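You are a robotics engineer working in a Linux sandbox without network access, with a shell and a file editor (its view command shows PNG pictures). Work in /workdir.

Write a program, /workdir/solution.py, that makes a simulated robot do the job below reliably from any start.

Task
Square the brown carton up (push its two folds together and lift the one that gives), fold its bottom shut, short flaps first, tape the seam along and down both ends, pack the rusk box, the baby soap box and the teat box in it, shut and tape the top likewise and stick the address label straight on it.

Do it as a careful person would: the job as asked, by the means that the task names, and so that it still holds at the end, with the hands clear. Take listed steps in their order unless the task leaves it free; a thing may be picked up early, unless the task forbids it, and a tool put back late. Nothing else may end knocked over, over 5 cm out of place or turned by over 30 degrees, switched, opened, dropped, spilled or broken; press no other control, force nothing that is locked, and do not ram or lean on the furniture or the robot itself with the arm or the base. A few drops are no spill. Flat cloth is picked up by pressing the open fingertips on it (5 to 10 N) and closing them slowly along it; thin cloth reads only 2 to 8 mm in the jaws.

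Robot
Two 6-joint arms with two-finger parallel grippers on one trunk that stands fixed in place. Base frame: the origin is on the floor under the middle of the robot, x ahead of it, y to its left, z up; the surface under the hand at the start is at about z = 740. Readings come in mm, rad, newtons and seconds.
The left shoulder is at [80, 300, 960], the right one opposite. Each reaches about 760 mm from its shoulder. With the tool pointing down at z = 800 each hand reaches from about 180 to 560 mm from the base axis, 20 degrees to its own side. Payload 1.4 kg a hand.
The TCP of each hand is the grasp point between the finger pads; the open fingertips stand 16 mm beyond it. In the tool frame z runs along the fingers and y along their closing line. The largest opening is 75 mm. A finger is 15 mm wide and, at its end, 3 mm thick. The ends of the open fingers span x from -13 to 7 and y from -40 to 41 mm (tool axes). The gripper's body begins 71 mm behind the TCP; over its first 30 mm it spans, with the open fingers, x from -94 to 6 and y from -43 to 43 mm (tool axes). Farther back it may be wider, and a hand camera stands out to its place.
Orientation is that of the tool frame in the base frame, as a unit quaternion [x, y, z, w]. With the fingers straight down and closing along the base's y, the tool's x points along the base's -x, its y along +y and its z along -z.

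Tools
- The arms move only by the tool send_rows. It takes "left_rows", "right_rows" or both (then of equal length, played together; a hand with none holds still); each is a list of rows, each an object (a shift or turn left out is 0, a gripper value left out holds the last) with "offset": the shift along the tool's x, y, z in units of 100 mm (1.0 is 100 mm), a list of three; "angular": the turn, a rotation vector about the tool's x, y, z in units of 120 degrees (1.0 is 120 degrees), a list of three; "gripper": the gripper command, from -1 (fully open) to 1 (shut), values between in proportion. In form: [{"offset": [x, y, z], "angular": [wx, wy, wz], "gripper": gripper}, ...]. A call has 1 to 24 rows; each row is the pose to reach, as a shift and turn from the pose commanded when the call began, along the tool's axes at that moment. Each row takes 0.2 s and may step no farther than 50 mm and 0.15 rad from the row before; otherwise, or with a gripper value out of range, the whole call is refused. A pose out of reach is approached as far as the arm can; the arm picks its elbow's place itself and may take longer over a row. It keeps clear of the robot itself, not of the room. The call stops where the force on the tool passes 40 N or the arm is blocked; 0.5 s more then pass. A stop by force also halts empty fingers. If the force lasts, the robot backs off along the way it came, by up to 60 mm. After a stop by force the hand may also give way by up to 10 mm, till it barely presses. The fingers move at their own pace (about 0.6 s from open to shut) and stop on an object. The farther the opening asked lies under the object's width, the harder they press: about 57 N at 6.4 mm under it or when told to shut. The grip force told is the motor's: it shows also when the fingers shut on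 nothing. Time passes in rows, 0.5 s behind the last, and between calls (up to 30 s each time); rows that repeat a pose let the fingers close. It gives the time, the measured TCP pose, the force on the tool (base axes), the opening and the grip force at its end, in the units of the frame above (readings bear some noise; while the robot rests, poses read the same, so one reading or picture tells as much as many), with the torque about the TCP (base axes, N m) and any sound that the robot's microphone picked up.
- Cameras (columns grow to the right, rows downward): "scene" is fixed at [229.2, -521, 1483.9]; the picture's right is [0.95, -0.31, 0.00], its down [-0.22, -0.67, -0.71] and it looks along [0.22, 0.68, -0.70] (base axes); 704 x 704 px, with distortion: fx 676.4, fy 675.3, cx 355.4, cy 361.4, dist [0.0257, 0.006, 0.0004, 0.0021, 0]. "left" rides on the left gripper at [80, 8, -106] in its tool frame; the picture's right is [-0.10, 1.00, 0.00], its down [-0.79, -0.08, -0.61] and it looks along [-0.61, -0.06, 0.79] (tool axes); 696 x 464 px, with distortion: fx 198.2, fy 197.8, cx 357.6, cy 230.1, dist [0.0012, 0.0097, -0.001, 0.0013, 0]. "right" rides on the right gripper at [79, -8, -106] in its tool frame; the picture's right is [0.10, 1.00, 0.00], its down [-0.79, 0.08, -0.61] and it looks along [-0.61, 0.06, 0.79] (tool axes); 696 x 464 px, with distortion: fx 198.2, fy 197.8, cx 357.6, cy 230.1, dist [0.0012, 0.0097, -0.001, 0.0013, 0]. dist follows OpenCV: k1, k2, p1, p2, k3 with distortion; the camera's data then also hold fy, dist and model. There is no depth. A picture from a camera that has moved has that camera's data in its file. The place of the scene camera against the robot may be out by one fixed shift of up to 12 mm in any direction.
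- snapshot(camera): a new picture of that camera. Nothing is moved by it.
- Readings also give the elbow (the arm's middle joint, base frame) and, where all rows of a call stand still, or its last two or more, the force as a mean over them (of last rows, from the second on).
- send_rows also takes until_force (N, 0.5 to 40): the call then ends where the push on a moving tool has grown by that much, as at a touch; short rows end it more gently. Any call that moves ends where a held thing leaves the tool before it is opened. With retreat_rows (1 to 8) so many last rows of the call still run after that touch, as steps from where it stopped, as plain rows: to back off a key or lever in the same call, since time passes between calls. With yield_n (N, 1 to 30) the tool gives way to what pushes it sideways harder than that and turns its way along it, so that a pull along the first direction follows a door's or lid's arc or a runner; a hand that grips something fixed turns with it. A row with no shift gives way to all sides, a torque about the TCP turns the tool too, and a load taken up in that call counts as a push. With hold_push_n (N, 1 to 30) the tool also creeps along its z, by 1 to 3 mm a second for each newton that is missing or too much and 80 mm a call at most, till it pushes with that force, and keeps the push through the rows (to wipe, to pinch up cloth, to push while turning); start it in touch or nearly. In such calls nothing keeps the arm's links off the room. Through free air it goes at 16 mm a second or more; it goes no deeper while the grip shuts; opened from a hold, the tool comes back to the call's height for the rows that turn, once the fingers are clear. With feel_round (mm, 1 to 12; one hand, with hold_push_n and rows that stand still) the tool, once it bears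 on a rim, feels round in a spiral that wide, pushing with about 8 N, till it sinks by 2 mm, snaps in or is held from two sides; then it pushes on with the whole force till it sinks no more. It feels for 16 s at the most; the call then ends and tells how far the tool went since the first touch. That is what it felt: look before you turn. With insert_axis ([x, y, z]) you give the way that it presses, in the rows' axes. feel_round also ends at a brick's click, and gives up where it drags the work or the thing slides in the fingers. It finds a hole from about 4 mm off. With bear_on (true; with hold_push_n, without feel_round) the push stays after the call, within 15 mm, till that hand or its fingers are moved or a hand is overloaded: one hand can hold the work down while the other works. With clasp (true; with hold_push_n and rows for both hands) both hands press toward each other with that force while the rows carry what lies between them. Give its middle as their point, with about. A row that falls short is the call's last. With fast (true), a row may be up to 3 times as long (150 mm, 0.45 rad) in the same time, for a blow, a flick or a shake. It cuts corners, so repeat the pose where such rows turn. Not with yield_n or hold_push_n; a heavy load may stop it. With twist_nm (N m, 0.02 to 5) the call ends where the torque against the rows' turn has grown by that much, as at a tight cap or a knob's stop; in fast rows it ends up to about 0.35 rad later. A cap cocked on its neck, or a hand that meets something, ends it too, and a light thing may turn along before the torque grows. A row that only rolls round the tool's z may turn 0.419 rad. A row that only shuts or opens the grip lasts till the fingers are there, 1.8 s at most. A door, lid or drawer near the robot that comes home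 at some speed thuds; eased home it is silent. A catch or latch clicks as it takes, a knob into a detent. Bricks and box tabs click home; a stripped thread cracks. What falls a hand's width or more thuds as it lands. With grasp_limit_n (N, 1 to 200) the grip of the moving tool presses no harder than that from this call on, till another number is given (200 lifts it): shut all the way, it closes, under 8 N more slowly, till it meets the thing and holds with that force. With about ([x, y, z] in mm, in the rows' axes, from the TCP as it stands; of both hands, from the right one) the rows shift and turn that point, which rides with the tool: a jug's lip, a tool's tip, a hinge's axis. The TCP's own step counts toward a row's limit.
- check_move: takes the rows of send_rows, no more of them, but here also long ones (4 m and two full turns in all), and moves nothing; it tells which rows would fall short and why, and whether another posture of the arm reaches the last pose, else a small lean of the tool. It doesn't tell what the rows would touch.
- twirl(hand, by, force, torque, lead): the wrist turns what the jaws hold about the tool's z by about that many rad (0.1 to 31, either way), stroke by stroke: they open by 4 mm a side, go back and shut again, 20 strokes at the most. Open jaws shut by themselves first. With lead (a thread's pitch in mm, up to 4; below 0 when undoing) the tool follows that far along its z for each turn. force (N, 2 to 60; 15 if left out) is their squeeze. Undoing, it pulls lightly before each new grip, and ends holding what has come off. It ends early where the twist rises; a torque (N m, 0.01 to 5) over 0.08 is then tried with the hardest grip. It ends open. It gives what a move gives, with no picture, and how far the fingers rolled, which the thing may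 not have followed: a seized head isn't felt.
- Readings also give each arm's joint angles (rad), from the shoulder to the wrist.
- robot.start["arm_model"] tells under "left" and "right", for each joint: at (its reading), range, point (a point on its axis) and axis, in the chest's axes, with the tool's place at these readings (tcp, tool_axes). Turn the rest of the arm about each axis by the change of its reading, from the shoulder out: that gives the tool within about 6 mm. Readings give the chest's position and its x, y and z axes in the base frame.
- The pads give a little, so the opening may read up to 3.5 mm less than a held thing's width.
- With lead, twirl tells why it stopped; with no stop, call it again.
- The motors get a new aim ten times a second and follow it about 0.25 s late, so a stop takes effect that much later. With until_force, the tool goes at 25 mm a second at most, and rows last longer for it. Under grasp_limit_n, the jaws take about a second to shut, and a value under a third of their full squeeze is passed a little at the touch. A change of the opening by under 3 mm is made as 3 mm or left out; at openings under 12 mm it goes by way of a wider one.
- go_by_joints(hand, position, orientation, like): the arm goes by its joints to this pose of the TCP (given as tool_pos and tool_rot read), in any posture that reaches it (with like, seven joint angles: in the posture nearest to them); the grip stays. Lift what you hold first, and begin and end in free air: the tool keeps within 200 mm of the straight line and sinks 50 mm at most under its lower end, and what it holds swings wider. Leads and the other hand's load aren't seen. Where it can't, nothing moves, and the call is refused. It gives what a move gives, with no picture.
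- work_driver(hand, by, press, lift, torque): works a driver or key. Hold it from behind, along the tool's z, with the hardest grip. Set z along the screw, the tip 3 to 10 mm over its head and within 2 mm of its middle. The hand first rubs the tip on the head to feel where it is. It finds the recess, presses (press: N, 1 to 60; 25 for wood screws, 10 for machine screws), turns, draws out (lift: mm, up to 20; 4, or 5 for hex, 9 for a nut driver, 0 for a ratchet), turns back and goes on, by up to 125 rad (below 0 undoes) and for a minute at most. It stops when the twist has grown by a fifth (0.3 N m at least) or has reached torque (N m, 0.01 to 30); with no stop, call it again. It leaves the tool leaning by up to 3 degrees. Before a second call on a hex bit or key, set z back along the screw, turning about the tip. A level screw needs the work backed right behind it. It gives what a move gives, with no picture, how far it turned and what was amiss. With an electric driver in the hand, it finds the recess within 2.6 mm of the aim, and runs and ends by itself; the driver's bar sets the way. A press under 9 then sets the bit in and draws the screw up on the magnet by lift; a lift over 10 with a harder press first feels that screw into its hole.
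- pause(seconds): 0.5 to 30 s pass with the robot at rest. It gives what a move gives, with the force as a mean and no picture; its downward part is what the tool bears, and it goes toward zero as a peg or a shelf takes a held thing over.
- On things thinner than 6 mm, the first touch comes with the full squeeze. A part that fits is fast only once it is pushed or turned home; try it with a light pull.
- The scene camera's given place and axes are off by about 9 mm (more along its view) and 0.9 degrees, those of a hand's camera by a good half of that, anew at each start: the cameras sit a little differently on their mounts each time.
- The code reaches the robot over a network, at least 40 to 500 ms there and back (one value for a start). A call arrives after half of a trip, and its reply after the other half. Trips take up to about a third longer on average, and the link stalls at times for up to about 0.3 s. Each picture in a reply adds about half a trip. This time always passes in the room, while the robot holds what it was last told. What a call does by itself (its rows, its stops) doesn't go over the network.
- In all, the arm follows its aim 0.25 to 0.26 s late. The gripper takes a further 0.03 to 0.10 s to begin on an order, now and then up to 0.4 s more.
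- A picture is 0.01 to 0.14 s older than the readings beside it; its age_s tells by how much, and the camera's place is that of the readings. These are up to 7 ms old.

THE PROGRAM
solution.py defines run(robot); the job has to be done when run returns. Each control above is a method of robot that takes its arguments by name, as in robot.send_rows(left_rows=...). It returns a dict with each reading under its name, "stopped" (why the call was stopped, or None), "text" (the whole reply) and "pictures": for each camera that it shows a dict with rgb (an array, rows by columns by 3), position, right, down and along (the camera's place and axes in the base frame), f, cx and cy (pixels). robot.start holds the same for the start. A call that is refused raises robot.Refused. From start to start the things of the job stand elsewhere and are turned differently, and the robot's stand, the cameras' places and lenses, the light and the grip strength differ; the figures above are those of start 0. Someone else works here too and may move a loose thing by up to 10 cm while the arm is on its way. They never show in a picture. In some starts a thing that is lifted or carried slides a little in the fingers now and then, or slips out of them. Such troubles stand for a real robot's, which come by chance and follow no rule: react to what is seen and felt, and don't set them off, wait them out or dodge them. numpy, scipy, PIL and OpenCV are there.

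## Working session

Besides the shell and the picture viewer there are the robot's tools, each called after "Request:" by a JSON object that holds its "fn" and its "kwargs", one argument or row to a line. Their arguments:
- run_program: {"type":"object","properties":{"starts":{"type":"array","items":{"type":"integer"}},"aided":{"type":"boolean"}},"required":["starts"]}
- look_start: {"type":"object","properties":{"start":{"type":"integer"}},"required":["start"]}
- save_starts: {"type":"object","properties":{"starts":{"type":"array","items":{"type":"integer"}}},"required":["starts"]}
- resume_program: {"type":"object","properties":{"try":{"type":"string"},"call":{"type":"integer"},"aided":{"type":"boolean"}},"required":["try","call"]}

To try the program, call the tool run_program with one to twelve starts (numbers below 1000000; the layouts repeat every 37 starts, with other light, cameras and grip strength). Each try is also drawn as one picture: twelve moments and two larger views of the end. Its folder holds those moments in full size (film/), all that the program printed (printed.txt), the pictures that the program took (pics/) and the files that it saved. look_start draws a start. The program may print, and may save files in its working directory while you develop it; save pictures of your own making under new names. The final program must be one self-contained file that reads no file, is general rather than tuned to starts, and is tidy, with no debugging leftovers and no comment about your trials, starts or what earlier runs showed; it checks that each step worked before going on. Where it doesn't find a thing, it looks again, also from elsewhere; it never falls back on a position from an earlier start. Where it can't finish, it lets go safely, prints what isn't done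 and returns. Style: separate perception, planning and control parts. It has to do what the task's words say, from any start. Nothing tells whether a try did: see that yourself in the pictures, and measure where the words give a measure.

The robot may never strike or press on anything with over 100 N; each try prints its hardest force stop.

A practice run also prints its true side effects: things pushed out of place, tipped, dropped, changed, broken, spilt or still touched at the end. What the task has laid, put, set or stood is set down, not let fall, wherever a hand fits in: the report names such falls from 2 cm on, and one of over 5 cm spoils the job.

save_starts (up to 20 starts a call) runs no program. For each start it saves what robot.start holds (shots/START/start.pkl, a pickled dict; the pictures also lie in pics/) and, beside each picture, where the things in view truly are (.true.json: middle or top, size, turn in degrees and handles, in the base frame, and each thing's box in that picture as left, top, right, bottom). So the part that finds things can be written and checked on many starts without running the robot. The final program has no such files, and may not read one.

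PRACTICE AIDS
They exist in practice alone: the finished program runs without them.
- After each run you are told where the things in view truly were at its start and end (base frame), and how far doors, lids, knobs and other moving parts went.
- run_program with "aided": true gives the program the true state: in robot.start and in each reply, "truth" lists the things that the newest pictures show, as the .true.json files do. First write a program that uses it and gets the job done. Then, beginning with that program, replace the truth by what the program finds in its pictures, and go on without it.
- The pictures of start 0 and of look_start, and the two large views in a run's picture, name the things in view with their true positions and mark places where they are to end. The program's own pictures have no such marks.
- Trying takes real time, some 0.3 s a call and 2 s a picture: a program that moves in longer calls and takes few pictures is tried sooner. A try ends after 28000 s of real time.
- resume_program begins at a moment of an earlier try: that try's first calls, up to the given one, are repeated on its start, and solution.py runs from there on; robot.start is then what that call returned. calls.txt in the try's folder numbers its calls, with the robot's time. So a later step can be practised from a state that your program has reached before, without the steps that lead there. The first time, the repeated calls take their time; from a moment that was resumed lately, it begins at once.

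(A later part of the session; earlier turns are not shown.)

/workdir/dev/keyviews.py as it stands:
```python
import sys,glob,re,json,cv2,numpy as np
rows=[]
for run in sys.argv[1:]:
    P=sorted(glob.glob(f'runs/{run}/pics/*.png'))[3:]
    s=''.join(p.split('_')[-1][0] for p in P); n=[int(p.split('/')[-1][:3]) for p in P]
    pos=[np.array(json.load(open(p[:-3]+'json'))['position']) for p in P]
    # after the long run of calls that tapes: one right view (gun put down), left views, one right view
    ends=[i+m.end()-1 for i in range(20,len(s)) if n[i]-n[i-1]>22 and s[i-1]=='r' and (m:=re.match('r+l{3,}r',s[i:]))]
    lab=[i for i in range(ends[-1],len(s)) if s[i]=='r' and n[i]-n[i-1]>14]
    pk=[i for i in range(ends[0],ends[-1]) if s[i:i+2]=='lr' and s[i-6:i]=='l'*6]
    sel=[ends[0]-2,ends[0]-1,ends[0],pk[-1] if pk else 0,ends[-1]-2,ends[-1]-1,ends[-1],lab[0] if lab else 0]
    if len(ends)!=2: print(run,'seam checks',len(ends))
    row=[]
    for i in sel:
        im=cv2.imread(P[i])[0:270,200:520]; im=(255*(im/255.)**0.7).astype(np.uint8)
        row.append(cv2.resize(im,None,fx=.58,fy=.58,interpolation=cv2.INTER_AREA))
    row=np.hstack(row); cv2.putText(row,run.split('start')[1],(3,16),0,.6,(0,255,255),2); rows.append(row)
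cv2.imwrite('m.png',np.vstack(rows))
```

Request:
{"fn": "run_program", "kwargs": {
  "starts": [948316,349698,575634,473253,137158,548923,614044,312223,287670,430835]
}}

```text
start 948316: the program ran to its end; ended at 1067 s after 536 calls; force stops 0; side effects: none; picture: runs/130_start948316/film.png
truly, at the start (base frame, mm): brown carton middle [386.0, -45.0, 742.0], turned -90.0 degrees; rusk box middle [286.0, 178.0, 760.0], turned -86.0 degrees; brown carton inside top [341.0, -45.0, 818.0], turned -90.0 degrees; baby soap box middle [391.0, 177.0, 756.0], turned -88.0 degrees; teat box middle [388.0, 361.0, 760.0], turned -171.0 degrees; address label middle [520.0, 190.0, 815.0], turned -90.0 degrees; brown carton front bottom flap middle [297.0, -45.0, 742.0], turned to 0.0 degrees (shut 90.0, open 0.0); brown carton left bottom flap middle [301.0, -10.0, 748.0], turned to 0.0 degrees (shut 90.0, open 0.0); brown carton left wall middle [386.0, -10.0, 748.0], turned to 2.0 degrees (shut 90.0, open 0.0); brown carton back bottom flap middle [297.0, -195.0, 751.0], turned to 0.0 degrees (shut 90.0, open 0.0); brown carton back wall middle [386.0, -195.0, 751.0], turned to 178.0 degrees (shut 90.0, open 0.0); brown carton right bottom flap middle [301.0, -230.0, 744.0], turned to -0.0 degrees (shut 90.0, open 0.0); brown carton right wall middle [386.0, -230.0, 744.0], turned to 2.0 degrees (shut 90.0, open 0.0); brown carton front top flap middle [475.0, -45.0, 742.0], turned to 0.0 degrees (shut 90.0, open 0.0); brown carton left top flap middle [471.0, -10.0, 748.0], turned to 0.0 degrees (shut 90.0, open 0.0); brown carton back top flap middle [475.0, -195.0, 751.0], turned to 0.0 degrees (shut 90.0, open 0.0)
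truly, at the end (base frame, mm): brown carton middle [414.0, -128.0, 792.0], turned 133.0 degrees; address label middle [449.0, -91.0, 845.0], turned -137.0 degrees; blue tape gun middle [410.0, -447.0, 769.0], turned -6.0 degrees; brown carton front top flap middle [442.0, -102.0, 843.0], turned to 90.3 degrees (shut 90.0, open 0.0); brown carton left top flap middle [519.0, -130.0, 839.0], turned to 89.9 degrees (shut 90.0, open 0.0); brown carton left wall middle [545.0, -158.0, 792.0], turned to 89.3 degrees (shut 90.0, open 0.0); label feeder middle [546.0, 190.0, 777.0], turned -90.0 degrees; brown carton front bottom flap middle [442.0, -102.0, 742.0], turned to 90.0 degrees (shut 90.0, open 0.0); brown carton back top flap middle [497.0, -49.0, 843.0], turned to 90.2 degrees (shut 90.0, open 0.0); brown carton right top flap middle [420.0, -21.0, 839.0], turned to 90.0 degrees (shut 90.0, open 0.0); brown carton right wall middle [394.0, 7.0, 792.0], turned to 89.3 degrees (shut 90.0, open 0.0); brown carton back wall middle [525.0, -23.0, 792.0], turned to 90.7 degrees (shut 90.0, open 0.0)
truly, parts that move: brown carton front bottom flap turns from 90 (shut) to 0 (open) degrees: 0 at the start, -1.1 to 90.3 on the way, 90 at the end; brown carton left bottom flap turns from 90 (shut) to 0 (open) degrees: 0 at the start, -9.3 to 159.2 on the way, 89.7 at the end; brown carton left wall turns from 90 (shut) to 0 (open) degrees: 2 at the start, 2 to 135 on the way, 89.3 at the end; brown carton back bottom flap turns from 90 (shut) to 0 (open) degrees: 0 at the start, -1.4 to 90.3 on the way, 90 at the end; brown carton back wall turns from 90 (shut) to 0 (open) degrees: 178 at the start, 45 to 178 on the way, 90.7 at the end; brown carton right bottom flap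 turns from 90 (shut) to 0 (open) degrees: -0 at the start, -0 to 90 on the way, 89.7 at the end; brown carton right wall turns from 90 (shut) to 0 (open) degrees: 2 at the start, 2 to 135 on the way, 89.3 at the end; brown carton front top flap turns from 90 (shut) to 0 (open) degrees: 0 at the start, -1.7 to 90.3 on the way, 90.3 at the end
Trying to tape the bottom: stopped in row 6 (right hand): the held thing left the tool; the commanded pose is now the measured one
Trying to tape the bottom: stopped in row 21 (right hand): the held thing left the tool; the commanded pose is now the measured one
Trying to tape the top: stopped in row 6 (right hand): the held thing left the tool; the commanded pose is now the measured one
The carton is packed, taped and labelled.

start 349698: the program ran to its end; ended at 921 s after 497 calls; force stops 0; side effects: none; picture: runs/130_start349698/film.png
truly, at the start (base frame, mm): brown carton middle [486.0, -45.0, 742.0], turned -90.0 degrees; rusk box middle [396.0, 170.0, 760.0], turned -90.0 degrees; brown carton inside top [441.0, -45.0, 818.0], turned -90.0 degrees; baby soap box middle [491.0, 170.0, 756.0], turned -90.0 degrees; teat box middle [442.0, 297.0, 760.0], turned -95.0 degrees; address label middle [620.0, 190.0, 815.0], turned -90.0 degrees; brown carton front bottom flap middle [397.0, -45.0, 742.0], turned to 0.0 degrees (shut 90.0, open 0.0); brown carton back bottom flap middle [397.0, -195.0, 751.0], turned to 0.0 degrees (shut 90.0, open 0.0); brown carton left bottom flap middle [401.0, -10.0, 748.0], turned to 0.0 degrees (shut 90.0, open 0.0); brown carton right bottom flap middle [401.0, -230.0, 744.0], turned to -0.0 degrees (shut 90.0, open 0.0); brown carton back wall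 middle [486.0, -195.0, 751.0], turned to 178.0 degrees (shut 90.0, open 0.0); brown carton left wall middle [486.0, -10.0, 748.0], turned to 2.0 degrees (shut 90.0, open 0.0); brown carton right wall middle [486.0, -230.0, 744.0], turned to 2.0 degrees (shut 90.0, open 0.0); brown carton front top flap middle [575.0, -45.0, 742.0], turned to 0.0 degrees (shut 90.0, open 0.0); brown carton left top flap middle [571.0, -10.0, 748.0], turned to 0.0 degrees (shut 90.0, open 0.0); brown carton back top flap middle [575.0, -195.0, 751.0], turned to 0.0 degrees (shut 90.0, open 0.0)
truly, at the end (base frame, mm): brown carton middle [412.0, -130.0, 792.0], turned 132.0 degrees; address label middle [447.0, -94.0, 846.0], turned -138.0 degrees; blue tape gun middle [533.0, -475.0, 769.0], turned -1.0 degrees; brown carton front top flap middle [440.0, -105.0, 843.0], turned to 90.3 degrees (shut 90.0, open 0.0); brown carton left top flap middle [518.0, -133.0, 839.0], turned to 89.9 degrees (shut 90.0, open 0.0); brown carton left wall middle [543.0, -162.0, 792.0], turned to 89.3 degrees (shut 90.0, open 0.0); brown carton back top flap middle [497.0, -52.0, 843.0], turned to 90.2 degrees (shut 90.0, open 0.0); brown carton right wall middle [394.0, 5.0, 792.0], turned to 89.3 degrees (shut 90.0, open 0.0); brown carton right top flap middle [420.0, -23.0, 839.0], turned to 90.0 degrees (shut 90.0, open 0.0); cooktop dial middle [70.0, 609.0, 887.0], turned to 210.0 degrees (shut 210.0, open 0.0); label feeder middle [646.0, 190.0, 777.0], turned -90.0 degrees; brown carton back wall middle [525.0, -26.0, 792.0], turned to 90.7 degrees (shut 90.0, open 0.0)
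truly, parts that move: brown carton front bottom flap turns from 90 (shut) to 0 (open) degrees: 0 at the start, -1.7 to 90.3 on the way, 90 at the end; brown carton back bottom flap turns from 90 (shut) to 0 (open) degrees: 0 at the start, -1.3 to 90.3 on the way, 90 at the end; brown carton left bottom flap turns from 90 (shut) to 0 (open) degrees: 0 at the start, -8.7 to 160.4 on the way, 89.7 at the end; brown carton right bottom flap turns from 90 (shut) to 0 (open) degrees: -0 at the start, -0.8 to 90 on the way, 89.7 at the end; brown carton back wall turns from 90 (shut) to 0 (open) degrees: 178 at the start, 45 to 178 on the way, 90.7 at the end; brown carton left wall turns from 90 (shut) to 0 (open) degrees: 2 at the start, 2 to 135 on the way, 89.3 at the end; brown carton right wall turns from 90 (shut) to 0 (open) degrees: 2 at the start, 2 to 135 on the way, 89.3 at the end; brown carton front top flap turns from 90 (shut) to 0 (open) degrees: 0 at the start, -3.1 to 90.3 on the way, 90.3 at the end
The carton is packed, taped and labelled.

start 575634: the program ran to its end; ended at 886 s after 362 calls; force stops 0; side effects: none; picture: runs/130_start575634/film.png
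truly, at the start (base frame, mm): brown carton middle [386.0, 5.0, 742.0], turned -90.0 degrees; rusk box middle [269.0, 226.0, 760.0], turned -96.0 degrees; brown carton inside top [341.0, 5.0, 818.0], turned -90.0 degrees; baby soap box middle [391.0, 220.0, 756.0], turned -90.0 degrees; teat box middle [370.0, 405.0, 760.0], turned -102.0 degrees; address label middle [520.0, 240.0, 815.0], turned -90.0 degrees; brown carton front bottom flap middle [297.0, 5.0, 742.0], turned to 0.0 degrees (shut 90.0, open 0.0); brown carton left bottom flap middle [301.0, 40.0, 748.0], turned to 0.0 degrees (shut 90.0, open 0.0); brown carton back bottom flap middle [297.0, -145.0, 751.0], turned to 0.0 degrees (shut 90.0, open 0.0); brown carton left wall middle [386.0, 40.0, 748.0], turned to 2.0 degrees (shut 90.0, open 0.0); brown carton back wall middle [386.0, -145.0, 751.0], turned to 178.0 degrees (shut 90.0, open 0.0); brown carton right bottom flap middle [301.0, -180.0, 744.0], turned to -0.0 degrees (shut 90.0, open 0.0); brown carton right wall middle [386.0, -180.0, 744.0], turned to 2.0 degrees (shut 90.0, open 0.0); brown carton left top flap middle [471.0, 40.0, 748.0], turned to 0.0 degrees (shut 90.0, open 0.0); brown carton front top flap middle [475.0, 5.0, 742.0], turned to 0.0 degrees (shut 90.0, open 0.0); label feeder middle [546.0, 240.0, 777.0], turned -90.0 degrees
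truly, at the end (base frame, mm): brown carton middle [328.0, -123.0, 792.0], turned -177.0 degrees; rusk box middle [269.0, 226.0, 760.0], turned -96.0 degrees; baby soap box middle [391.0, 220.0, 756.0], turned -90.0 degrees; teat box middle [370.0, 405.0, 760.0], turned -102.0 degrees; address label middle [520.0, 240.0, 815.0], turned -90.0 degrees; blue tape gun middle [398.0, -438.0, 769.0], turned -95.0 degrees; brown carton front top flap middle [328.0, -122.0, 881.0], turned to 1.4 degrees (shut 90.0, open 0.0); label feeder middle [546.0, 240.0, 777.0], turned -90.0 degrees; brown carton back top flap middle [316.0, 30.0, 881.0], turned to 1.4 degrees (shut 90.0, open 0.0); brown carton back wall middle [316.0, 30.0, 792.0], turned to 91.7 degrees (shut 90.0, open 0.0); brown carton left top flap middle [434.0, -41.0, 877.0], turned to 0.2 degrees (shut 90.0, open 0.0); brown carton front bottom flap middle [326.0, -85.0, 742.0], turned to 90.1 degrees (shut 90.0, open 0.0); brown carton left wall middle [434.0, -41.0, 792.0], turned to 88.3 degrees (shut 90.0, open 0.0); brown carton right top flap middle [211.0, -52.0, 877.0], turned to 0.6 degrees (shut 90.0, open 0.0); brown carton left bottom flap middle [396.0, -44.0, 746.0], turned to 89.8 degrees (shut 90.0, open 0.0); brown carton right wall middle [210.0, -51.0, 792.0], turned to 88.3 degrees (shut 90.0, open 0.0)
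truly, parts that move: brown carton front bottom flap turns from 90 (shut) to 0 (open) degrees: 0 at the start, -0.8 to 90.3 on the way, 90.1 at the end; brown carton left bottom flap turns from 90 (shut) to 0 (open) degrees: 0 at the start, -9.8 to 160.3 on the way, 89.8 at the end; brown carton back bottom flap turns from 90 (shut) to 0 (open) degrees: 0 at the start, -1.4 to 90.3 on the way, 90.1 at the end; brown carton left wall turns from 90 (shut) to 0 (open) degrees: 2 at the start, 2 to 135 on the way, 88.3 at the end; brown carton back wall turns from 90 (shut) to 0 (open) degrees: 178 at the start, 45 to 178 on the way, 91.7 at the end; brown carton right bottom flap turns from 90 (shut) to 0 (open) degrees: -0 at the start, -0 to 90 on the way, 89.8 at the end; brown carton right wall turns from 90 (shut) to 0 (open) degrees: 2 at the start, 2 to 135 on the way, 88.3 at the end; brown carton left top flap turns from 90 (shut) to 0 (open) degrees: 0 at the start, 0 to 0.2 on the way, 0.2 at the end
Trying to turn the carton over: the carton is not to be seen
Trying to turn the carton over: the carton is not to be seen
Trying to turn the carton over: the carton is not between the hands
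Trying to turn the carton over: the carton is not between the hands
Not done: turn the carton over, pack the rusk box, pack the baby soap box, pack the teat box, fold the top, tape the top, take the label, stick the label on, put the tape gun back

start 473253: the program ran to its end; ended at 976 s after 512 calls; force stops 0; side effects: none; picture: runs/130_start473253/film.png
truly, at the start (base frame, mm): brown carton middle [486.0, -45.0, 742.0], turned -90.0 degrees; rusk box middle [382.0, 170.0, 760.0], turned -89.0 degrees; brown carton inside top [441.0, -45.0, 818.0], turned -90.0 degrees; baby soap box middle [492.0, 172.0, 756.0], turned -91.0 degrees; teat box middle [471.0, 360.0, 760.0], turned -108.0 degrees; address label middle [620.0, 190.0, 815.0], turned -90.0 degrees; brown carton front bottom flap middle [397.0, -45.0, 742.0], turned to 0.0 degrees (shut 90.0, open 0.0); brown carton left bottom flap middle [401.0, -10.0, 748.0], turned to 0.0 degrees (shut 90.0, open 0.0); brown carton back bottom flap middle [397.0, -195.0, 751.0], turned to 0.0 degrees (shut 90.0, open 0.0); brown carton left wall middle [486.0, -10.0, 748.0], turned to 2.0 degrees (shut 90.0, open 0.0); brown carton back wall middle [486.0, -195.0, 751.0], turned to 178.0 degrees (shut 90.0, open 0.0); brown carton left top flap middle [571.0, -10.0, 748.0], turned to 0.0 degrees (shut 90.0, open 0.0); brown carton front top flap middle [575.0, -45.0, 742.0], turned to 0.0 degrees (shut 90.0, open 0.0); brown carton back top flap middle [575.0, -195.0, 751.0], turned to 0.0 degrees (shut 90.0, open 0.0); electric cooktop middle [-10.0, 785.0, 882.0], turned 0.0 degrees
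truly, at the end (base frame, mm): brown carton middle [411.0, -125.0, 792.0], turned 131.0 degrees; address label middle [444.0, -92.0, 845.0], turned -138.0 degrees; blue tape gun middle [501.0, -460.0, 769.0], turned 10.0 degrees; brown carton front top flap middle [440.0, -99.0, 843.0], turned to 90.3 degrees (shut 90.0, open 0.0); brown carton left top flap middle [516.0, -129.0, 839.0], turned to 89.9 degrees (shut 90.0, open 0.0); brown carton left wall middle [542.0, -157.0, 792.0], turned to 89.1 degrees (shut 90.0, open 0.0); brown carton front bottom flap middle [440.0, -99.0, 742.0], turned to 90.0 degrees (shut 90.0, open 0.0); brown carton back top flap middle [496.0, -47.0, 843.0], turned to 90.2 degrees (shut 90.0, open 0.0); brown carton right wall middle [394.0, 11.0, 792.0], turned to 89.1 degrees (shut 90.0, open 0.0); brown carton right top flap middle [420.0, -18.0, 839.0], turned to 90.0 degrees (shut 90.0, open 0.0); label feeder middle [646.0, 190.0, 777.0], turned -90.0 degrees; brown carton back wall middle [525.0, -22.0, 792.0], turned to 90.9 degrees (shut 90.0, open 0.0)
truly, parts that move: brown carton front bottom flap turns from 90 (shut) to 0 (open) degrees: 0 at the start, -1.7 to 90.3 on the way, 90 at the end; brown carton left bottom flap turns from 90 (shut) to 0 (open) degrees: 0 at the start, -9.1 to 161.2 on the way, 89.7 at the end; brown carton back bottom flap turns from 90 (shut) to 0 (open) degrees: 0 at the start, -1.4 to 90.3 on the way, 90 at the end; brown carton left wall turns from 90 (shut) to 0 (open) degrees: 2 at the start, 2 to 135 on the way, 89.1 at the end; brown carton back wall turns from 90 (shut) to 0 (open) degrees: 178 at the start, 45 to 178 on the way, 90.9 at the end; brown carton left top flap turns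 from 90 (shut) to 0 (open) degrees: 0 at the start, -1.2 to 91.9 on the way, 89.9 at the end; brown carton front top flap turns from 90 (shut) to 0 (open) degrees: 0 at the start, -3.6 to 90.3 on the way, 90.3 at the end; brown carton back top flap turns from 90 (shut) to 0 (open) degrees: 0 at the start, -2.1 to 90.3 on the way, 90.2 at the end
Trying to fetch the tape gun: stopped in row 11 (right hand): the held thing left the tool; the commanded pose is now the measured one
The carton is packed, taped and labelled.

start 137158: the program ran to its end; ended at 1015 s after 499 calls; force stops 0; side effects: none; picture: runs/130_start137158/film.png
truly, at the start (base frame, mm): brown carton middle [436.0, -45.0, 742.0], turned -90.0 degrees; rusk box middle [336.0, 177.0, 760.0], turned -81.0 degrees; brown carton inside top [391.0, -45.0, 818.0], turned -90.0 degrees; baby soap box middle [437.0, 176.0, 756.0], turned -89.0 degrees; teat box middle [393.0, 327.0, 760.0], turned 46.0 degrees; address label middle [570.0, 190.0, 815.0], turned -90.0 degrees; brown carton left bottom flap middle [351.0, -10.0, 748.0], turned to 0.0 degrees (shut 90.0, open 0.0); brown carton front bottom flap middle [347.0, -45.0, 742.0], turned to 0.0 degrees (shut 90.0, open 0.0); brown carton back bottom flap middle [347.0, -195.0, 751.0], turned to 0.0 degrees (shut 90.0, open 0.0); brown carton left wall middle [436.0, -10.0, 748.0], turned to 2.0 degrees (shut 90.0, open 0.0); brown carton right bottom flap middle [351.0, -230.0, 744.0], turned to -0.0 degrees (shut 90.0, open 0.0); label feeder middle [596.0, 190.0, 777.0], turned -90.0 degrees; brown carton back wall middle [436.0, -195.0, 751.0], turned to 178.0 degrees (shut 90.0, open 0.0); brown carton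 right wall middle [436.0, -230.0, 744.0], turned to 2.0 degrees (shut 90.0, open 0.0); brown carton left top flap middle [521.0, -10.0, 748.0], turned to 0.0 degrees (shut 90.0, open 0.0); brown carton front top flap middle [525.0, -45.0, 742.0], turned to 0.0 degrees (shut 90.0, open 0.0)
truly, at the end (base frame, mm): brown carton middle [416.0, -129.0, 792.0], turned 131.0 degrees; address label middle [453.0, -98.0, 845.0], turned -141.0 degrees; blue tape gun middle [500.0, -464.0, 769.0], turned 1.0 degrees; brown carton front top flap middle [445.0, -104.0, 843.0], turned to 90.3 degrees (shut 90.0, open 0.0); brown carton left top flap middle [521.0, -133.0, 839.0], turned to 90.0 degrees (shut 90.0, open 0.0); brown carton left wall middle [546.0, -162.0, 792.0], turned to 88.7 degrees (shut 90.0, open 0.0); brown carton front bottom flap middle [445.0, -104.0, 742.0], turned to 90.0 degrees (shut 90.0, open 0.0); label feeder middle [596.0, 190.0, 777.0], turned -90.0 degrees; brown carton back top flap middle [501.0, -51.0, 843.0], turned to 90.2 degrees (shut 90.0, open 0.0); brown carton right wall middle [400.0, 8.0, 792.0], turned to 88.7 degrees (shut 90.0, open 0.0); brown carton right top flap middle [426.0, -21.0, 839.0], turned to 90.0 degrees (shut 90.0, open 0.0); brown carton back wall middle [530.0, -26.0, 792.0], turned to 91.3 degrees (shut 90.0, open 0.0)
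truly, parts that move: brown carton left bottom flap turns from 90 (shut) to 0 (open) degrees: 0 at the start, -9.8 to 160.5 on the way, 89.7 at the end; brown carton front bottom flap turns from 90 (shut) to 0 (open) degrees: 0 at the start, -1 to 90.3 on the way, 90 at the end; brown carton back bottom flap turns from 90 (shut) to 0 (open) degrees: 0 at the start, -1.4 to 90.3 on the way, 90 at the end; brown carton left wall turns from 90 (shut) to 0 (open) degrees: 2 at the start, 2 to 135 on the way, 88.7 at the end; brown carton right bottom flap turns from 90 (shut) to 0 (open) degrees: -0 at the start, -0 to 96.5 on the way, 89.7 at the end; brown carton back wall turns from 90 (shut) to 0 (open) degrees: 178 at the start, 45 to 178 on the way, 91.3 at the end; brown carton right wall turns from 90 (shut) to 0 (open) degrees: 2 at the start, 2 to 135 on the way, 88.7 at the end; brown carton left top flap turns from 90 (shut) to 0 (open) degrees: 0 at the start, -1.9 to 92.7 on the way, 90 at the end
The carton is packed, taped and labelled.

start 548923: the program ran to its end; ended at 965 s after 494 calls; force stops 0; side effects: none; picture: runs/130_start548923/film.png
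truly, at the start (base frame, mm): brown carton middle [436.0, -45.0, 742.0], turned -90.0 degrees; rusk box middle [322.0, 170.0, 760.0], turned -88.0 degrees; brown carton inside top [391.0, -45.0, 818.0], turned -90.0 degrees; baby soap box middle [444.0, 179.0, 756.0], turned -94.0 degrees; teat box middle [416.0, 343.0, 760.0], turned 62.0 degrees; address label middle [570.0, 190.0, 815.0], turned -90.0 degrees; brown carton front bottom flap middle [347.0, -45.0, 742.0], turned to 0.0 degrees (shut 90.0, open 0.0); brown carton left bottom flap middle [351.0, -10.0, 748.0], turned to 0.0 degrees (shut 90.0, open 0.0); brown carton back bottom flap middle [347.0, -195.0, 751.0], turned to 0.0 degrees (shut 90.0, open 0.0); brown carton left wall middle [436.0, -10.0, 748.0], turned to 2.0 degrees (shut 90.0, open 0.0); brown carton right bottom flap middle [351.0, -230.0, 744.0], turned to -0.0 degrees (shut 90.0, open 0.0); brown carton back wall middle [436.0, -195.0, 751.0], turned to 178.0 degrees (shut 90.0, open 0.0); brown carton right wall middle [436.0, -230.0, 744.0], turned to 2.0 degrees (shut 90.0, open 0.0); label feeder middle [596.0, 190.0, 777.0], turned -90.0 degrees; brown carton left top flap middle [521.0, -10.0, 748.0], turned to 0.0 degrees (shut 90.0, open 0.0); brown carton front top flap middle [525.0, -45.0, 742.0], turned to 0.0 degrees (shut 90.0, open 0.0)
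truly, at the end (base frame, mm): brown carton middle [411.0, -127.0, 792.0], turned 132.0 degrees; address label middle [448.0, -98.0, 845.0], turned -138.0 degrees; blue tape gun middle [460.0, -478.0, 769.0], turned 10.0 degrees; brown carton front top flap middle [439.0, -102.0, 843.0], turned to 90.3 degrees (shut 90.0, open 0.0); brown carton left top flap middle [517.0, -131.0, 839.0], turned to 90.0 degrees (shut 90.0, open 0.0); brown carton left wall middle [543.0, -159.0, 792.0], turned to 90.0 degrees (shut 90.0, open 0.0); brown carton front bottom flap middle [439.0, -102.0, 742.0], turned to 90.0 degrees (shut 90.0, open 0.0); label feeder middle [596.0, 190.0, 777.0], turned -90.0 degrees; brown carton back top flap middle [497.0, -50.0, 843.0], turned to 90.2 degrees (shut 90.0, open 0.0); brown carton right wall middle [393.0, 7.0, 792.0], turned to 90.0 degrees (shut 90.0, open 0.0); brown carton right top flap middle [419.0, -21.0, 839.0], turned to 90.0 degrees (shut 90.0, open 0.0); brown carton back wall middle [525.0, -25.0, 792.0], turned to 90.0 degrees (shut 90.0, open 0.0)
truly, parts that move: brown carton front bottom flap turns from 90 (shut) to 0 (open) degrees: 0 at the start, 0 to 90.3 on the way, 90 at the end; brown carton left bottom flap turns from 90 (shut) to 0 (open) degrees: 0 at the start, -8.8 to 158.7 on the way, 89.7 at the end; brown carton back bottom flap turns from 90 (shut) to 0 (open) degrees: 0 at the start, -1.5 to 90.3 on the way, 90 at the end; brown carton left wall turns from 90 (shut) to 0 (open) degrees: 2 at the start, 2 to 135 on the way, 90 at the end; brown carton right bottom flap turns from 90 (shut) to 0 (open) degrees: -0 at the start, -0.1 to 90 on the way, 89.7 at the end; brown carton back wall turns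 from 90 (shut) to 0 (open) degrees: 178 at the start, 45 to 178 on the way, 90 at the end; brown carton right wall turns from 90 (shut) to 0 (open) degrees: 2 at the start, 2 to 135 on the way, 90 at the end; brown carton left top flap turns from 90 (shut) to 0 (open) degrees: 0 at the start, -1.2 to 93.1 on the way, 90 at the end
The carton is packed, taped and labelled.

start 614044: the program ran to its end; ended at 898 s after 498 calls; force stops 0; side effects: none; picture: runs/130_start614044/film.png
truly, at the start (base frame, mm): brown carton middle [436.0, -45.0, 742.0], turned -90.0 degrees; rusk box middle [338.0, 173.0, 760.0], turned -96.0 degrees; brown carton inside top [391.0, -45.0, 818.0], turned -90.0 degrees; baby soap box middle [441.0, 170.0, 756.0], turned -90.0 degrees; teat box middle [430.0, 308.0, 760.0], turned -126.0 degrees; address label middle [570.0, 190.0, 815.0], turned -90.0 degrees; brown carton front bottom flap middle [347.0, -45.0, 742.0], turned to 0.0 degrees (shut 90.0, open 0.0); brown carton left bottom flap middle [351.0, -10.0, 748.0], turned to 0.0 degrees (shut 90.0, open 0.0); brown carton back bottom flap middle [347.0, -195.0, 751.0], turned to 0.0 degrees (shut 90.0, open 0.0); brown carton left wall middle [436.0, -10.0, 748.0], turned to 2.0 degrees (shut 90.0, open 0.0); brown carton right bottom flap middle [351.0, -230.0, 744.0], turned to -0.0 degrees (shut 90.0, open 0.0); brown carton back wall middle [436.0, -195.0, 751.0], turned to 178.0 degrees (shut 90.0, open 0.0); brown carton right wall middle [436.0, -230.0, 744.0], turned to 2.0 degrees (shut 90.0, open 0.0); brown carton left top flap middle [521.0, -10.0, 748.0], turned to 0.0 degrees (shut 90.0, open 0.0); brown carton front top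 flap middle [525.0, -45.0, 742.0], turned to 0.0 degrees (shut 90.0, open 0.0); brown carton back top flap middle [525.0, -195.0, 751.0], turned to 0.0 degrees (shut 90.0, open 0.0)
truly, at the end (base frame, mm): brown carton middle [415.0, -129.0, 792.0], turned 132.0 degrees; address label middle [450.0, -96.0, 845.0], turned -138.0 degrees; blue tape gun middle [478.0, -447.0, 769.0], turned 8.0 degrees; brown carton front top flap middle [443.0, -103.0, 843.0], turned to 90.3 degrees (shut 90.0, open 0.0); brown carton left top flap middle [520.0, -132.0, 839.0], turned to 89.9 degrees (shut 90.0, open 0.0); brown carton left wall middle [546.0, -160.0, 792.0], turned to 89.5 degrees (shut 90.0, open 0.0); label feeder middle [596.0, 190.0, 777.0], turned -90.0 degrees; brown carton back top flap middle [499.0, -50.0, 843.0], turned to 90.2 degrees (shut 90.0, open 0.0); brown carton right top flap middle [422.0, -22.0, 839.0], turned to 89.9 degrees (shut 90.0, open 0.0); brown carton right wall middle [396.0, 6.0, 792.0], turned to 89.5 degrees (shut 90.0, open 0.0); brown carton back wall middle [528.0, -25.0, 792.0], turned to 90.5 degrees (shut 90.0, open 0.0); cooktop dial middle [20.0, 609.0, 887.0], turned to 210.0 degrees (shut 210.0, open 0.0)
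truly, parts that move: brown carton front bottom flap turns from 90 (shut) to 0 (open) degrees: 0 at the start, -1.1 to 90.3 on the way, 90 at the end; brown carton left bottom flap turns from 90 (shut) to 0 (open) degrees: 0 at the start, -9.1 to 159.7 on the way, 89.7 at the end; brown carton back bottom flap turns from 90 (shut) to 0 (open) degrees: 0 at the start, -1.4 to 90.3 on the way, 90 at the end; brown carton left wall turns from 90 (shut) to 0 (open) degrees: 2 at the start, 2 to 135 on the way, 89.5 at the end; brown carton right bottom flap turns from 90 (shut) to 0 (open) degrees: -0 at the start, -0 to 90 on the way, 89.7 at the end; brown carton back wall turns from 90 (shut) to 0 (open) degrees: 178 at the start, 45 to 178 on the way, 90.5 at the end; brown carton right wall turns from 90 (shut) to 0 (open) degrees: 2 at the start, 2 to 135 on the way, 89.5 at the end; brown carton left top flap turns from 90 (shut) to 0 (open) degrees: 0 at the start, -1.4 to 90.7 on the way, 89.9 at the end
The carton is packed, taped and labelled.

start 312223: the program ran to its end; ended at 979 s after 509 calls; force stops 0; side effects: none; picture: runs/130_start312223/film.png
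truly, at the start (base frame, mm): brown carton middle [434.0, -53.0, 742.0], turned -90.0 degrees; rusk box middle [329.0, 179.0, 760.0], turned -83.0 degrees; brown carton inside top [389.0, -53.0, 818.0], turned -90.0 degrees; baby soap box middle [441.0, 170.0, 756.0], turned -90.0 degrees; teat box middle [442.0, 357.0, 760.0], turned -100.0 degrees; address label middle [570.0, 190.0, 815.0], turned -90.0 degrees; brown carton left bottom flap middle [349.0, -18.0, 748.0], turned to 0.0 degrees (shut 90.0, open 0.0); brown carton front bottom flap middle [345.0, -53.0, 742.0], turned to 0.0 degrees (shut 90.0, open 0.0); brown carton back bottom flap middle [345.0, -203.0, 751.0], turned to 0.0 degrees (shut 90.0, open 0.0); brown carton left wall middle [434.0, -18.0, 748.0], turned to 2.0 degrees (shut 90.0, open 0.0); brown carton right bottom flap middle [348.0, -238.0, 744.0], turned to -0.0 degrees (shut 90.0, open 0.0); brown carton back wall middle [433.0, -203.0, 751.0], turned to 178.0 degrees (shut 90.0, open 0.0); brown carton right wall middle [433.0, -238.0, 744.0], turned to 2.0 degrees (shut 90.0, open 0.0); brown carton left top flap middle [519.0, -19.0, 748.0], turned to 0.0 degrees (shut 90.0, open 0.0); brown carton front top flap middle [523.0, -54.0, 742.0], turned to 0.0 degrees (shut 90.0, open 0.0); label feeder middle [596.0, 190.0, 777.0], turned -90.0 degrees
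truly, at the end (base frame, mm): brown carton middle [414.0, -128.0, 792.0], turned 132.0 degrees; address label middle [450.0, -91.0, 845.0], turned -137.0 degrees; blue tape gun middle [473.0, -466.0, 769.0], turned 6.0 degrees; brown carton front top flap middle [442.0, -102.0, 843.0], turned to 90.3 degrees (shut 90.0, open 0.0); brown carton left top flap middle [520.0, -130.0, 839.0], turned to 90.0 degrees (shut 90.0, open 0.0); brown carton left wall middle [546.0, -158.0, 792.0], turned to 89.3 degrees (shut 90.0, open 0.0); brown carton front bottom flap middle [442.0, -102.0, 742.0], turned to 90.0 degrees (shut 90.0, open 0.0); label feeder middle [596.0, 190.0, 777.0], turned -90.0 degrees; brown carton back top flap middle [499.0, -49.0, 843.0], turned to 90.2 degrees (shut 90.0, open 0.0); brown carton right wall middle [395.0, 7.0, 792.0], turned to 89.3 degrees (shut 90.0, open 0.0); brown carton right top flap middle [421.0, -21.0, 839.0], turned to 90.0 degrees (shut 90.0, open 0.0); brown carton back wall middle [527.0, -23.0, 792.0], turned to 90.7 degrees (shut 90.0, open 0.0)
truly, parts that move: brown carton left bottom flap turns from 90 (shut) to 0 (open) degrees: 0 at the start, -9.1 to 158.2 on the way, 89.7 at the end; brown carton front bottom flap turns from 90 (shut) to 0 (open) degrees: 0 at the start, -2 to 90.3 on the way, 90 at the end; brown carton back bottom flap turns from 90 (shut) to 0 (open) degrees: 0 at the start, -1.4 to 90.3 on the way, 90 at the end; brown carton left wall turns from 90 (shut) to 0 (open) degrees: 2 at the start, 2 to 135 on the way, 89.3 at the end; brown carton right bottom flap turns from 90 (shut) to 0 (open) degrees: -0 at the start, -0.8 to 93.4 on the way, 89.7 at the end; brown carton back wall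 turns from 90 (shut) to 0 (open) degrees: 178 at the start, 45 to 178 on the way, 90.7 at the end; brown carton right wall turns from 90 (shut) to 0 (open) degrees: 2 at the start, 2 to 135 on the way, 89.3 at the end; brown carton left top flap turns from 90 (shut) to 0 (open) degrees: 0 at the start, -0.7 to 91.4 on the way, 90 at the end
The carton is packed, taped and labelled.

start 287670: the program ran to its end; ended at 1068 s after 567 calls; force stops 0; side effects: none; picture: runs/130_start287670/film.png
truly, at the start (base frame, mm): brown carton middle [486.0, -45.0, 742.0], turned -90.0 degrees; rusk box middle [396.0, 170.0, 760.0], turned -90.0 degrees; brown carton inside top [441.0, -45.0, 818.0], turned -90.0 degrees; baby soap box middle [497.0, 170.0, 756.0], turned -88.0 degrees; teat box middle [448.0, 301.0, 760.0], turned -85.0 degrees; address label middle [620.0, 190.0, 815.0], turned -90.0 degrees; brown carton front bottom flap middle [397.0, -45.0, 742.0], turned to 0.0 degrees (shut 90.0, open 0.0); brown carton left bottom flap middle [401.0, -10.0, 748.0], turned to 0.0 degrees (shut 90.0, open 0.0); brown carton back bottom flap middle [397.0, -195.0, 751.0], turned to 0.0 degrees (shut 90.0, open 0.0); brown carton left wall middle [486.0, -10.0, 748.0], turned to 2.0 degrees (shut 90.0, open 0.0); brown carton back wall middle [486.0, -195.0, 751.0], turned to 178.0 degrees (shut 90.0, open 0.0); brown carton left top flap middle [571.0, -10.0, 748.0], turned to 0.0 degrees (shut 90.0, open 0.0); brown carton front top flap middle [575.0, -45.0, 742.0], turned to 0.0 degrees (shut 90.0, open 0.0); brown carton back top flap middle [575.0, -195.0, 751.0], turned to 0.0 degrees (shut 90.0, open 0.0); label feeder middle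 [646.0, 190.0, 777.0], turned -90.0 degrees
truly, at the end (base frame, mm): brown carton middle [419.0, -128.0, 792.0], turned 132.0 degrees; address label middle [453.0, -94.0, 845.0], turned -138.0 degrees; blue tape gun middle [544.0, -475.0, 769.0], turned 9.0 degrees; brown carton front top flap middle [447.0, -102.0, 843.0], turned to 90.3 degrees (shut 90.0, open 0.0); brown carton left top flap middle [525.0, -131.0, 839.0], turned to 89.9 degrees (shut 90.0, open 0.0); brown carton left wall middle [551.0, -159.0, 792.0], turned to 89.5 degrees (shut 90.0, open 0.0); brown carton front bottom flap middle [447.0, -102.0, 742.0], turned to 90.0 degrees (shut 90.0, open 0.0); brown carton back top flap middle [504.0, -50.0, 843.0], turned to 90.2 degrees (shut 90.0, open 0.0); brown carton right wall middle [401.0, 7.0, 792.0], turned to 89.5 degrees (shut 90.0, open 0.0); brown carton right top flap middle [426.0, -21.0, 839.0], turned to 90.0 degrees (shut 90.0, open 0.0); label feeder middle [646.0, 190.0, 777.0], turned -90.0 degrees; brown carton back wall middle [532.0, -24.0, 792.0], turned to 90.5 degrees (shut 90.0, open 0.0)
truly, parts that move: brown carton front bottom flap turns from 90 (shut) to 0 (open) degrees: 0 at the start, -2 to 90.3 on the way, 90 at the end; brown carton left bottom flap turns from 90 (shut) to 0 (open) degrees: 0 at the start, -9.7 to 158.8 on the way, 89.7 at the end; brown carton back bottom flap turns from 90 (shut) to 0 (open) degrees: 0 at the start, -1.4 to 90.3 on the way, 90 at the end; brown carton left wall turns from 90 (shut) to 0 (open) degrees: 2 at the start, 2 to 135 on the way, 89.5 at the end; brown carton back wall turns from 90 (shut) to 0 (open) degrees: 178 at the start, 45 to 178 on the way, 90.5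 at the end; brown carton left top flap turns from 90 (shut) to 0 (open) degrees: 0 at the start, -2.1 to 92.6 on the way, 89.9 at the end; brown carton front top flap turns from 90 (shut) to 0 (open) degrees: 0 at the start, -4.5 to 90.3 on the way, 90.3 at the end; brown carton back top flap turns from 90 (shut) to 0 (open) degrees: 0 at the start, -1.3 to 90.3 on the way, 90.2 at the end
Trying to tape the top: the tape gun has slid in the jaws
Trying to tape the top: stopped in row 6 (right hand): the held thing left the tool; the commanded pose is now the measured one
Trying to put the tape gun back: stopped in row 4 (right hand): the held thing left the tool; the commanded pose is now the measured one
The carton is packed, taped and labelled.

start 430835: the program ran to its end; ended at 951 s after 496 calls; force stops 0; side effects: none; picture: runs/130_start430835/film.png
truly, at the start (base frame, mm): rusk box middle [385.0, 224.0, 760.0], turned -92.0 degrees; brown carton inside top [441.0, 5.0, 818.0], turned -90.0 degrees; baby soap box middle [491.0, 220.0, 756.0], turned -90.0 degrees; teat box middle [460.0, 377.0, 760.0], turned 172.0 degrees; address label middle [620.0, 240.0, 815.0], turned -90.0 degrees; brown carton front bottom flap middle [397.0, 5.0, 742.0], turned to 0.0 degrees (shut 90.0, open 0.0); brown carton left bottom flap middle [401.0, 40.0, 748.0], turned to 0.0 degrees (shut 90.0, open 0.0); brown carton back bottom flap middle [397.0, -145.0, 751.0], turned to 0.0 degrees (shut 90.0, open 0.0); brown carton left wall middle [486.0, 40.0, 748.0], turned to 2.0 degrees (shut 90.0, open 0.0); brown carton right bottom flap middle [401.0, -180.0, 744.0], turned to -0.0 degrees (shut 90.0, open 0.0); brown carton back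 wall middle [486.0, -145.0, 751.0], turned to 178.0 degrees (shut 90.0, open 0.0); brown carton right wall middle [486.0, -180.0, 744.0], turned to 2.0 degrees (shut 90.0, open 0.0); brown carton left top flap middle [571.0, 40.0, 748.0], turned to 0.0 degrees (shut 90.0, open 0.0); brown carton front top flap middle [575.0, 5.0, 742.0], turned to 0.0 degrees (shut 90.0, open 0.0); brown carton back top flap middle [575.0, -145.0, 751.0], turned to 0.0 degrees (shut 90.0, open 0.0); label feeder middle [646.0, 240.0, 777.0], turned -90.0 degrees
truly, at the end (base frame, mm): brown carton middle [418.0, -127.0, 792.0], turned 132.0 degrees; address label middle [452.0, -93.0, 845.0], turned -137.0 degrees; blue tape gun middle [534.0, -408.0, 769.0], turned 7.0 degrees; brown carton front top flap middle [447.0, -102.0, 843.0], turned to 90.3 degrees (shut 90.0, open 0.0); brown carton left top flap middle [523.0, -129.0, 839.0], turned to 90.0 degrees (shut 90.0, open 0.0); brown carton left wall middle [550.0, -157.0, 792.0], turned to 88.8 degrees (shut 90.0, open 0.0); brown carton front bottom flap middle [447.0, -102.0, 742.0], turned to 90.0 degrees (shut 90.0, open 0.0); brown carton back top flap middle [502.0, -47.0, 843.0], turned to 90.2 degrees (shut 90.0, open 0.0); brown carton right wall middle [399.0, 8.0, 792.0], turned to 88.8 degrees (shut 90.0, open 0.0); brown carton right top flap middle [425.0, -20.0, 839.0], turned to 90.0 degrees (shut 90.0, open 0.0); label feeder middle [646.0, 240.0, 777.0], turned -90.0 degrees; brown carton back wall middle [530.0, -22.0, 792.0], turned to 91.2 degrees (shut 90.0, open 0.0); cooktop dial middle [70.0, 659.0, 887.0], turned to 210.0 degrees (shut 210.0, open 0.0)
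truly, parts that move: brown carton front bottom flap turns from 90 (shut) to 0 (open) degrees: 0 at the start, -1.7 to 90.3 on the way, 90 at the end; brown carton left bottom flap turns from 90 (shut) to 0 (open) degrees: 0 at the start, -9.3 to 160.2 on the way, 89.7 at the end; brown carton back bottom flap turns from 90 (shut) to 0 (open) degrees: 0 at the start, -1.3 to 90.3 on the way, 90 at the end; brown carton left wall turns from 90 (shut) to 0 (open) degrees: 2 at the start, 2 to 135 on the way, 88.8 at the end; brown carton right bottom flap turns from 90 (shut) to 0 (open) degrees: -0 at the start, -0 to 95.2 on the way, 89.7 at the end; brown carton back wall turns from 90 (shut) to 0 (open) degrees: 178 at the start, 45 to 178 on the way, 91.2 at the end; brown carton right wall turns from 90 (shut) to 0 (open) degrees: 2 at the start, 2 to 135 on the way, 88.8 at the end; brown carton left top flap turns from 90 (shut) to 0 (open) degrees: 0 at the start, -1.1 to 92.3 on the way, 90 at the end
The carton is packed, taped and labelled.
```

```bash
cd /workdir; python3 dev/keyviews.py $(ls runs | grep ^130_ | grep -v 575634); sed -n '/    def turn_over(/,/    def pick(/p' src/g_job.py; grep -n "def clasp\|def tumble\|def carry" src/g_job.py; cat dev/mont.py | head -30; ls runs/130_start575634/pics | tail -70 | grep png | tr '\n' ' '
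```

```text
130_start948316 seam checks 1
    def turn_over(self):
        """Two quarter turns, by way of the far short wall onto the taped bottom."""
        carton = self.room.carton
        if self.is_retry:
            self.eyes.tell_apart([(settled(carton.pose, quarters), 0.0) for quarters in range(3)])
        if carton.pose[2, 2] > 0.5:
            self.tumble(self.layout.way_to_packing, -10 * Z)
            carton.pose = settled(carton.pose, 1)
            self.eyes.find("carton", RIGHT, SHUT)
        if carton.pose[2, 2] > -0.5:
            self.tumble(partial(way_upright, self.layout.packing), -28 * Z)
            carton.pose = settled(carton.pose, 2)
        self.arms.park(RIGHT)
        self.room.carton = Carton(self.eyes.find("carton", LEFT, SHUT) @ pose((0, 0, 0), rot(Y, 180)), False)

    def pick(self, name):
262:    def carry(self, goal):
460:    def tumble(self, way, axle):
import sys
from PIL import Image
def mont(paths,out='/workdir/m.png',cols=2,scale=1.0,crop=None):
    ims=[Image.open(p).convert('RGB') for p in paths if __import__("os").path.exists(p)]
    if crop: ims=[im.crop(crop) for im in ims]
    ims=[im.resize((int(im.width*scale),int(im.height*scale)),Image.LANCZOS) for im in ims]
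    if not ims: return
    w=max(i.width for i in ims);h=max(i.height for i in ims)
    rows=(len(ims)+cols-1)//cols
    W=Image.new('RGB',(w*cols,h*rows))
    for i,im in enumerate(ims): W.paste(im,((i%cols)*w,(i//cols)*h))
    W.save(out)
if __name__=='__main__':
    import argparse
    a=argparse.ArgumentParser();a.add_argument('p',nargs='+');a.add_argument('-c',type=int,default=2);a.add_argument('-s',type=float,default=1);a.add_argument('-o',default='/workdir/m.png');a.add_argument('-k',default=None)
    a=a.parse_args();mont(a.p,a.o,a.c,a.s,tuple(map(int,a.k.split(','))) if a.k else None)
274_right.png 277_right.png 280_right.png 282_right.png 284_right.png 290_left.png 294_left.png 297_left.png 299_left.png 302_left.png 305_right.png 308_left.png 311_right.png 314_left.png 329_right.png 332_right.png 334_right.png 336_right.png 339_right.png 342_right.png 344_right.png 346_right.png 348_right.png 354_left.png 358_left.png 361_left.png 363_left.png 365_right.png 368_left.png 382_left.png 385_left.png 387_left.png 390_left.png 392_right.png 396_left.png 
```

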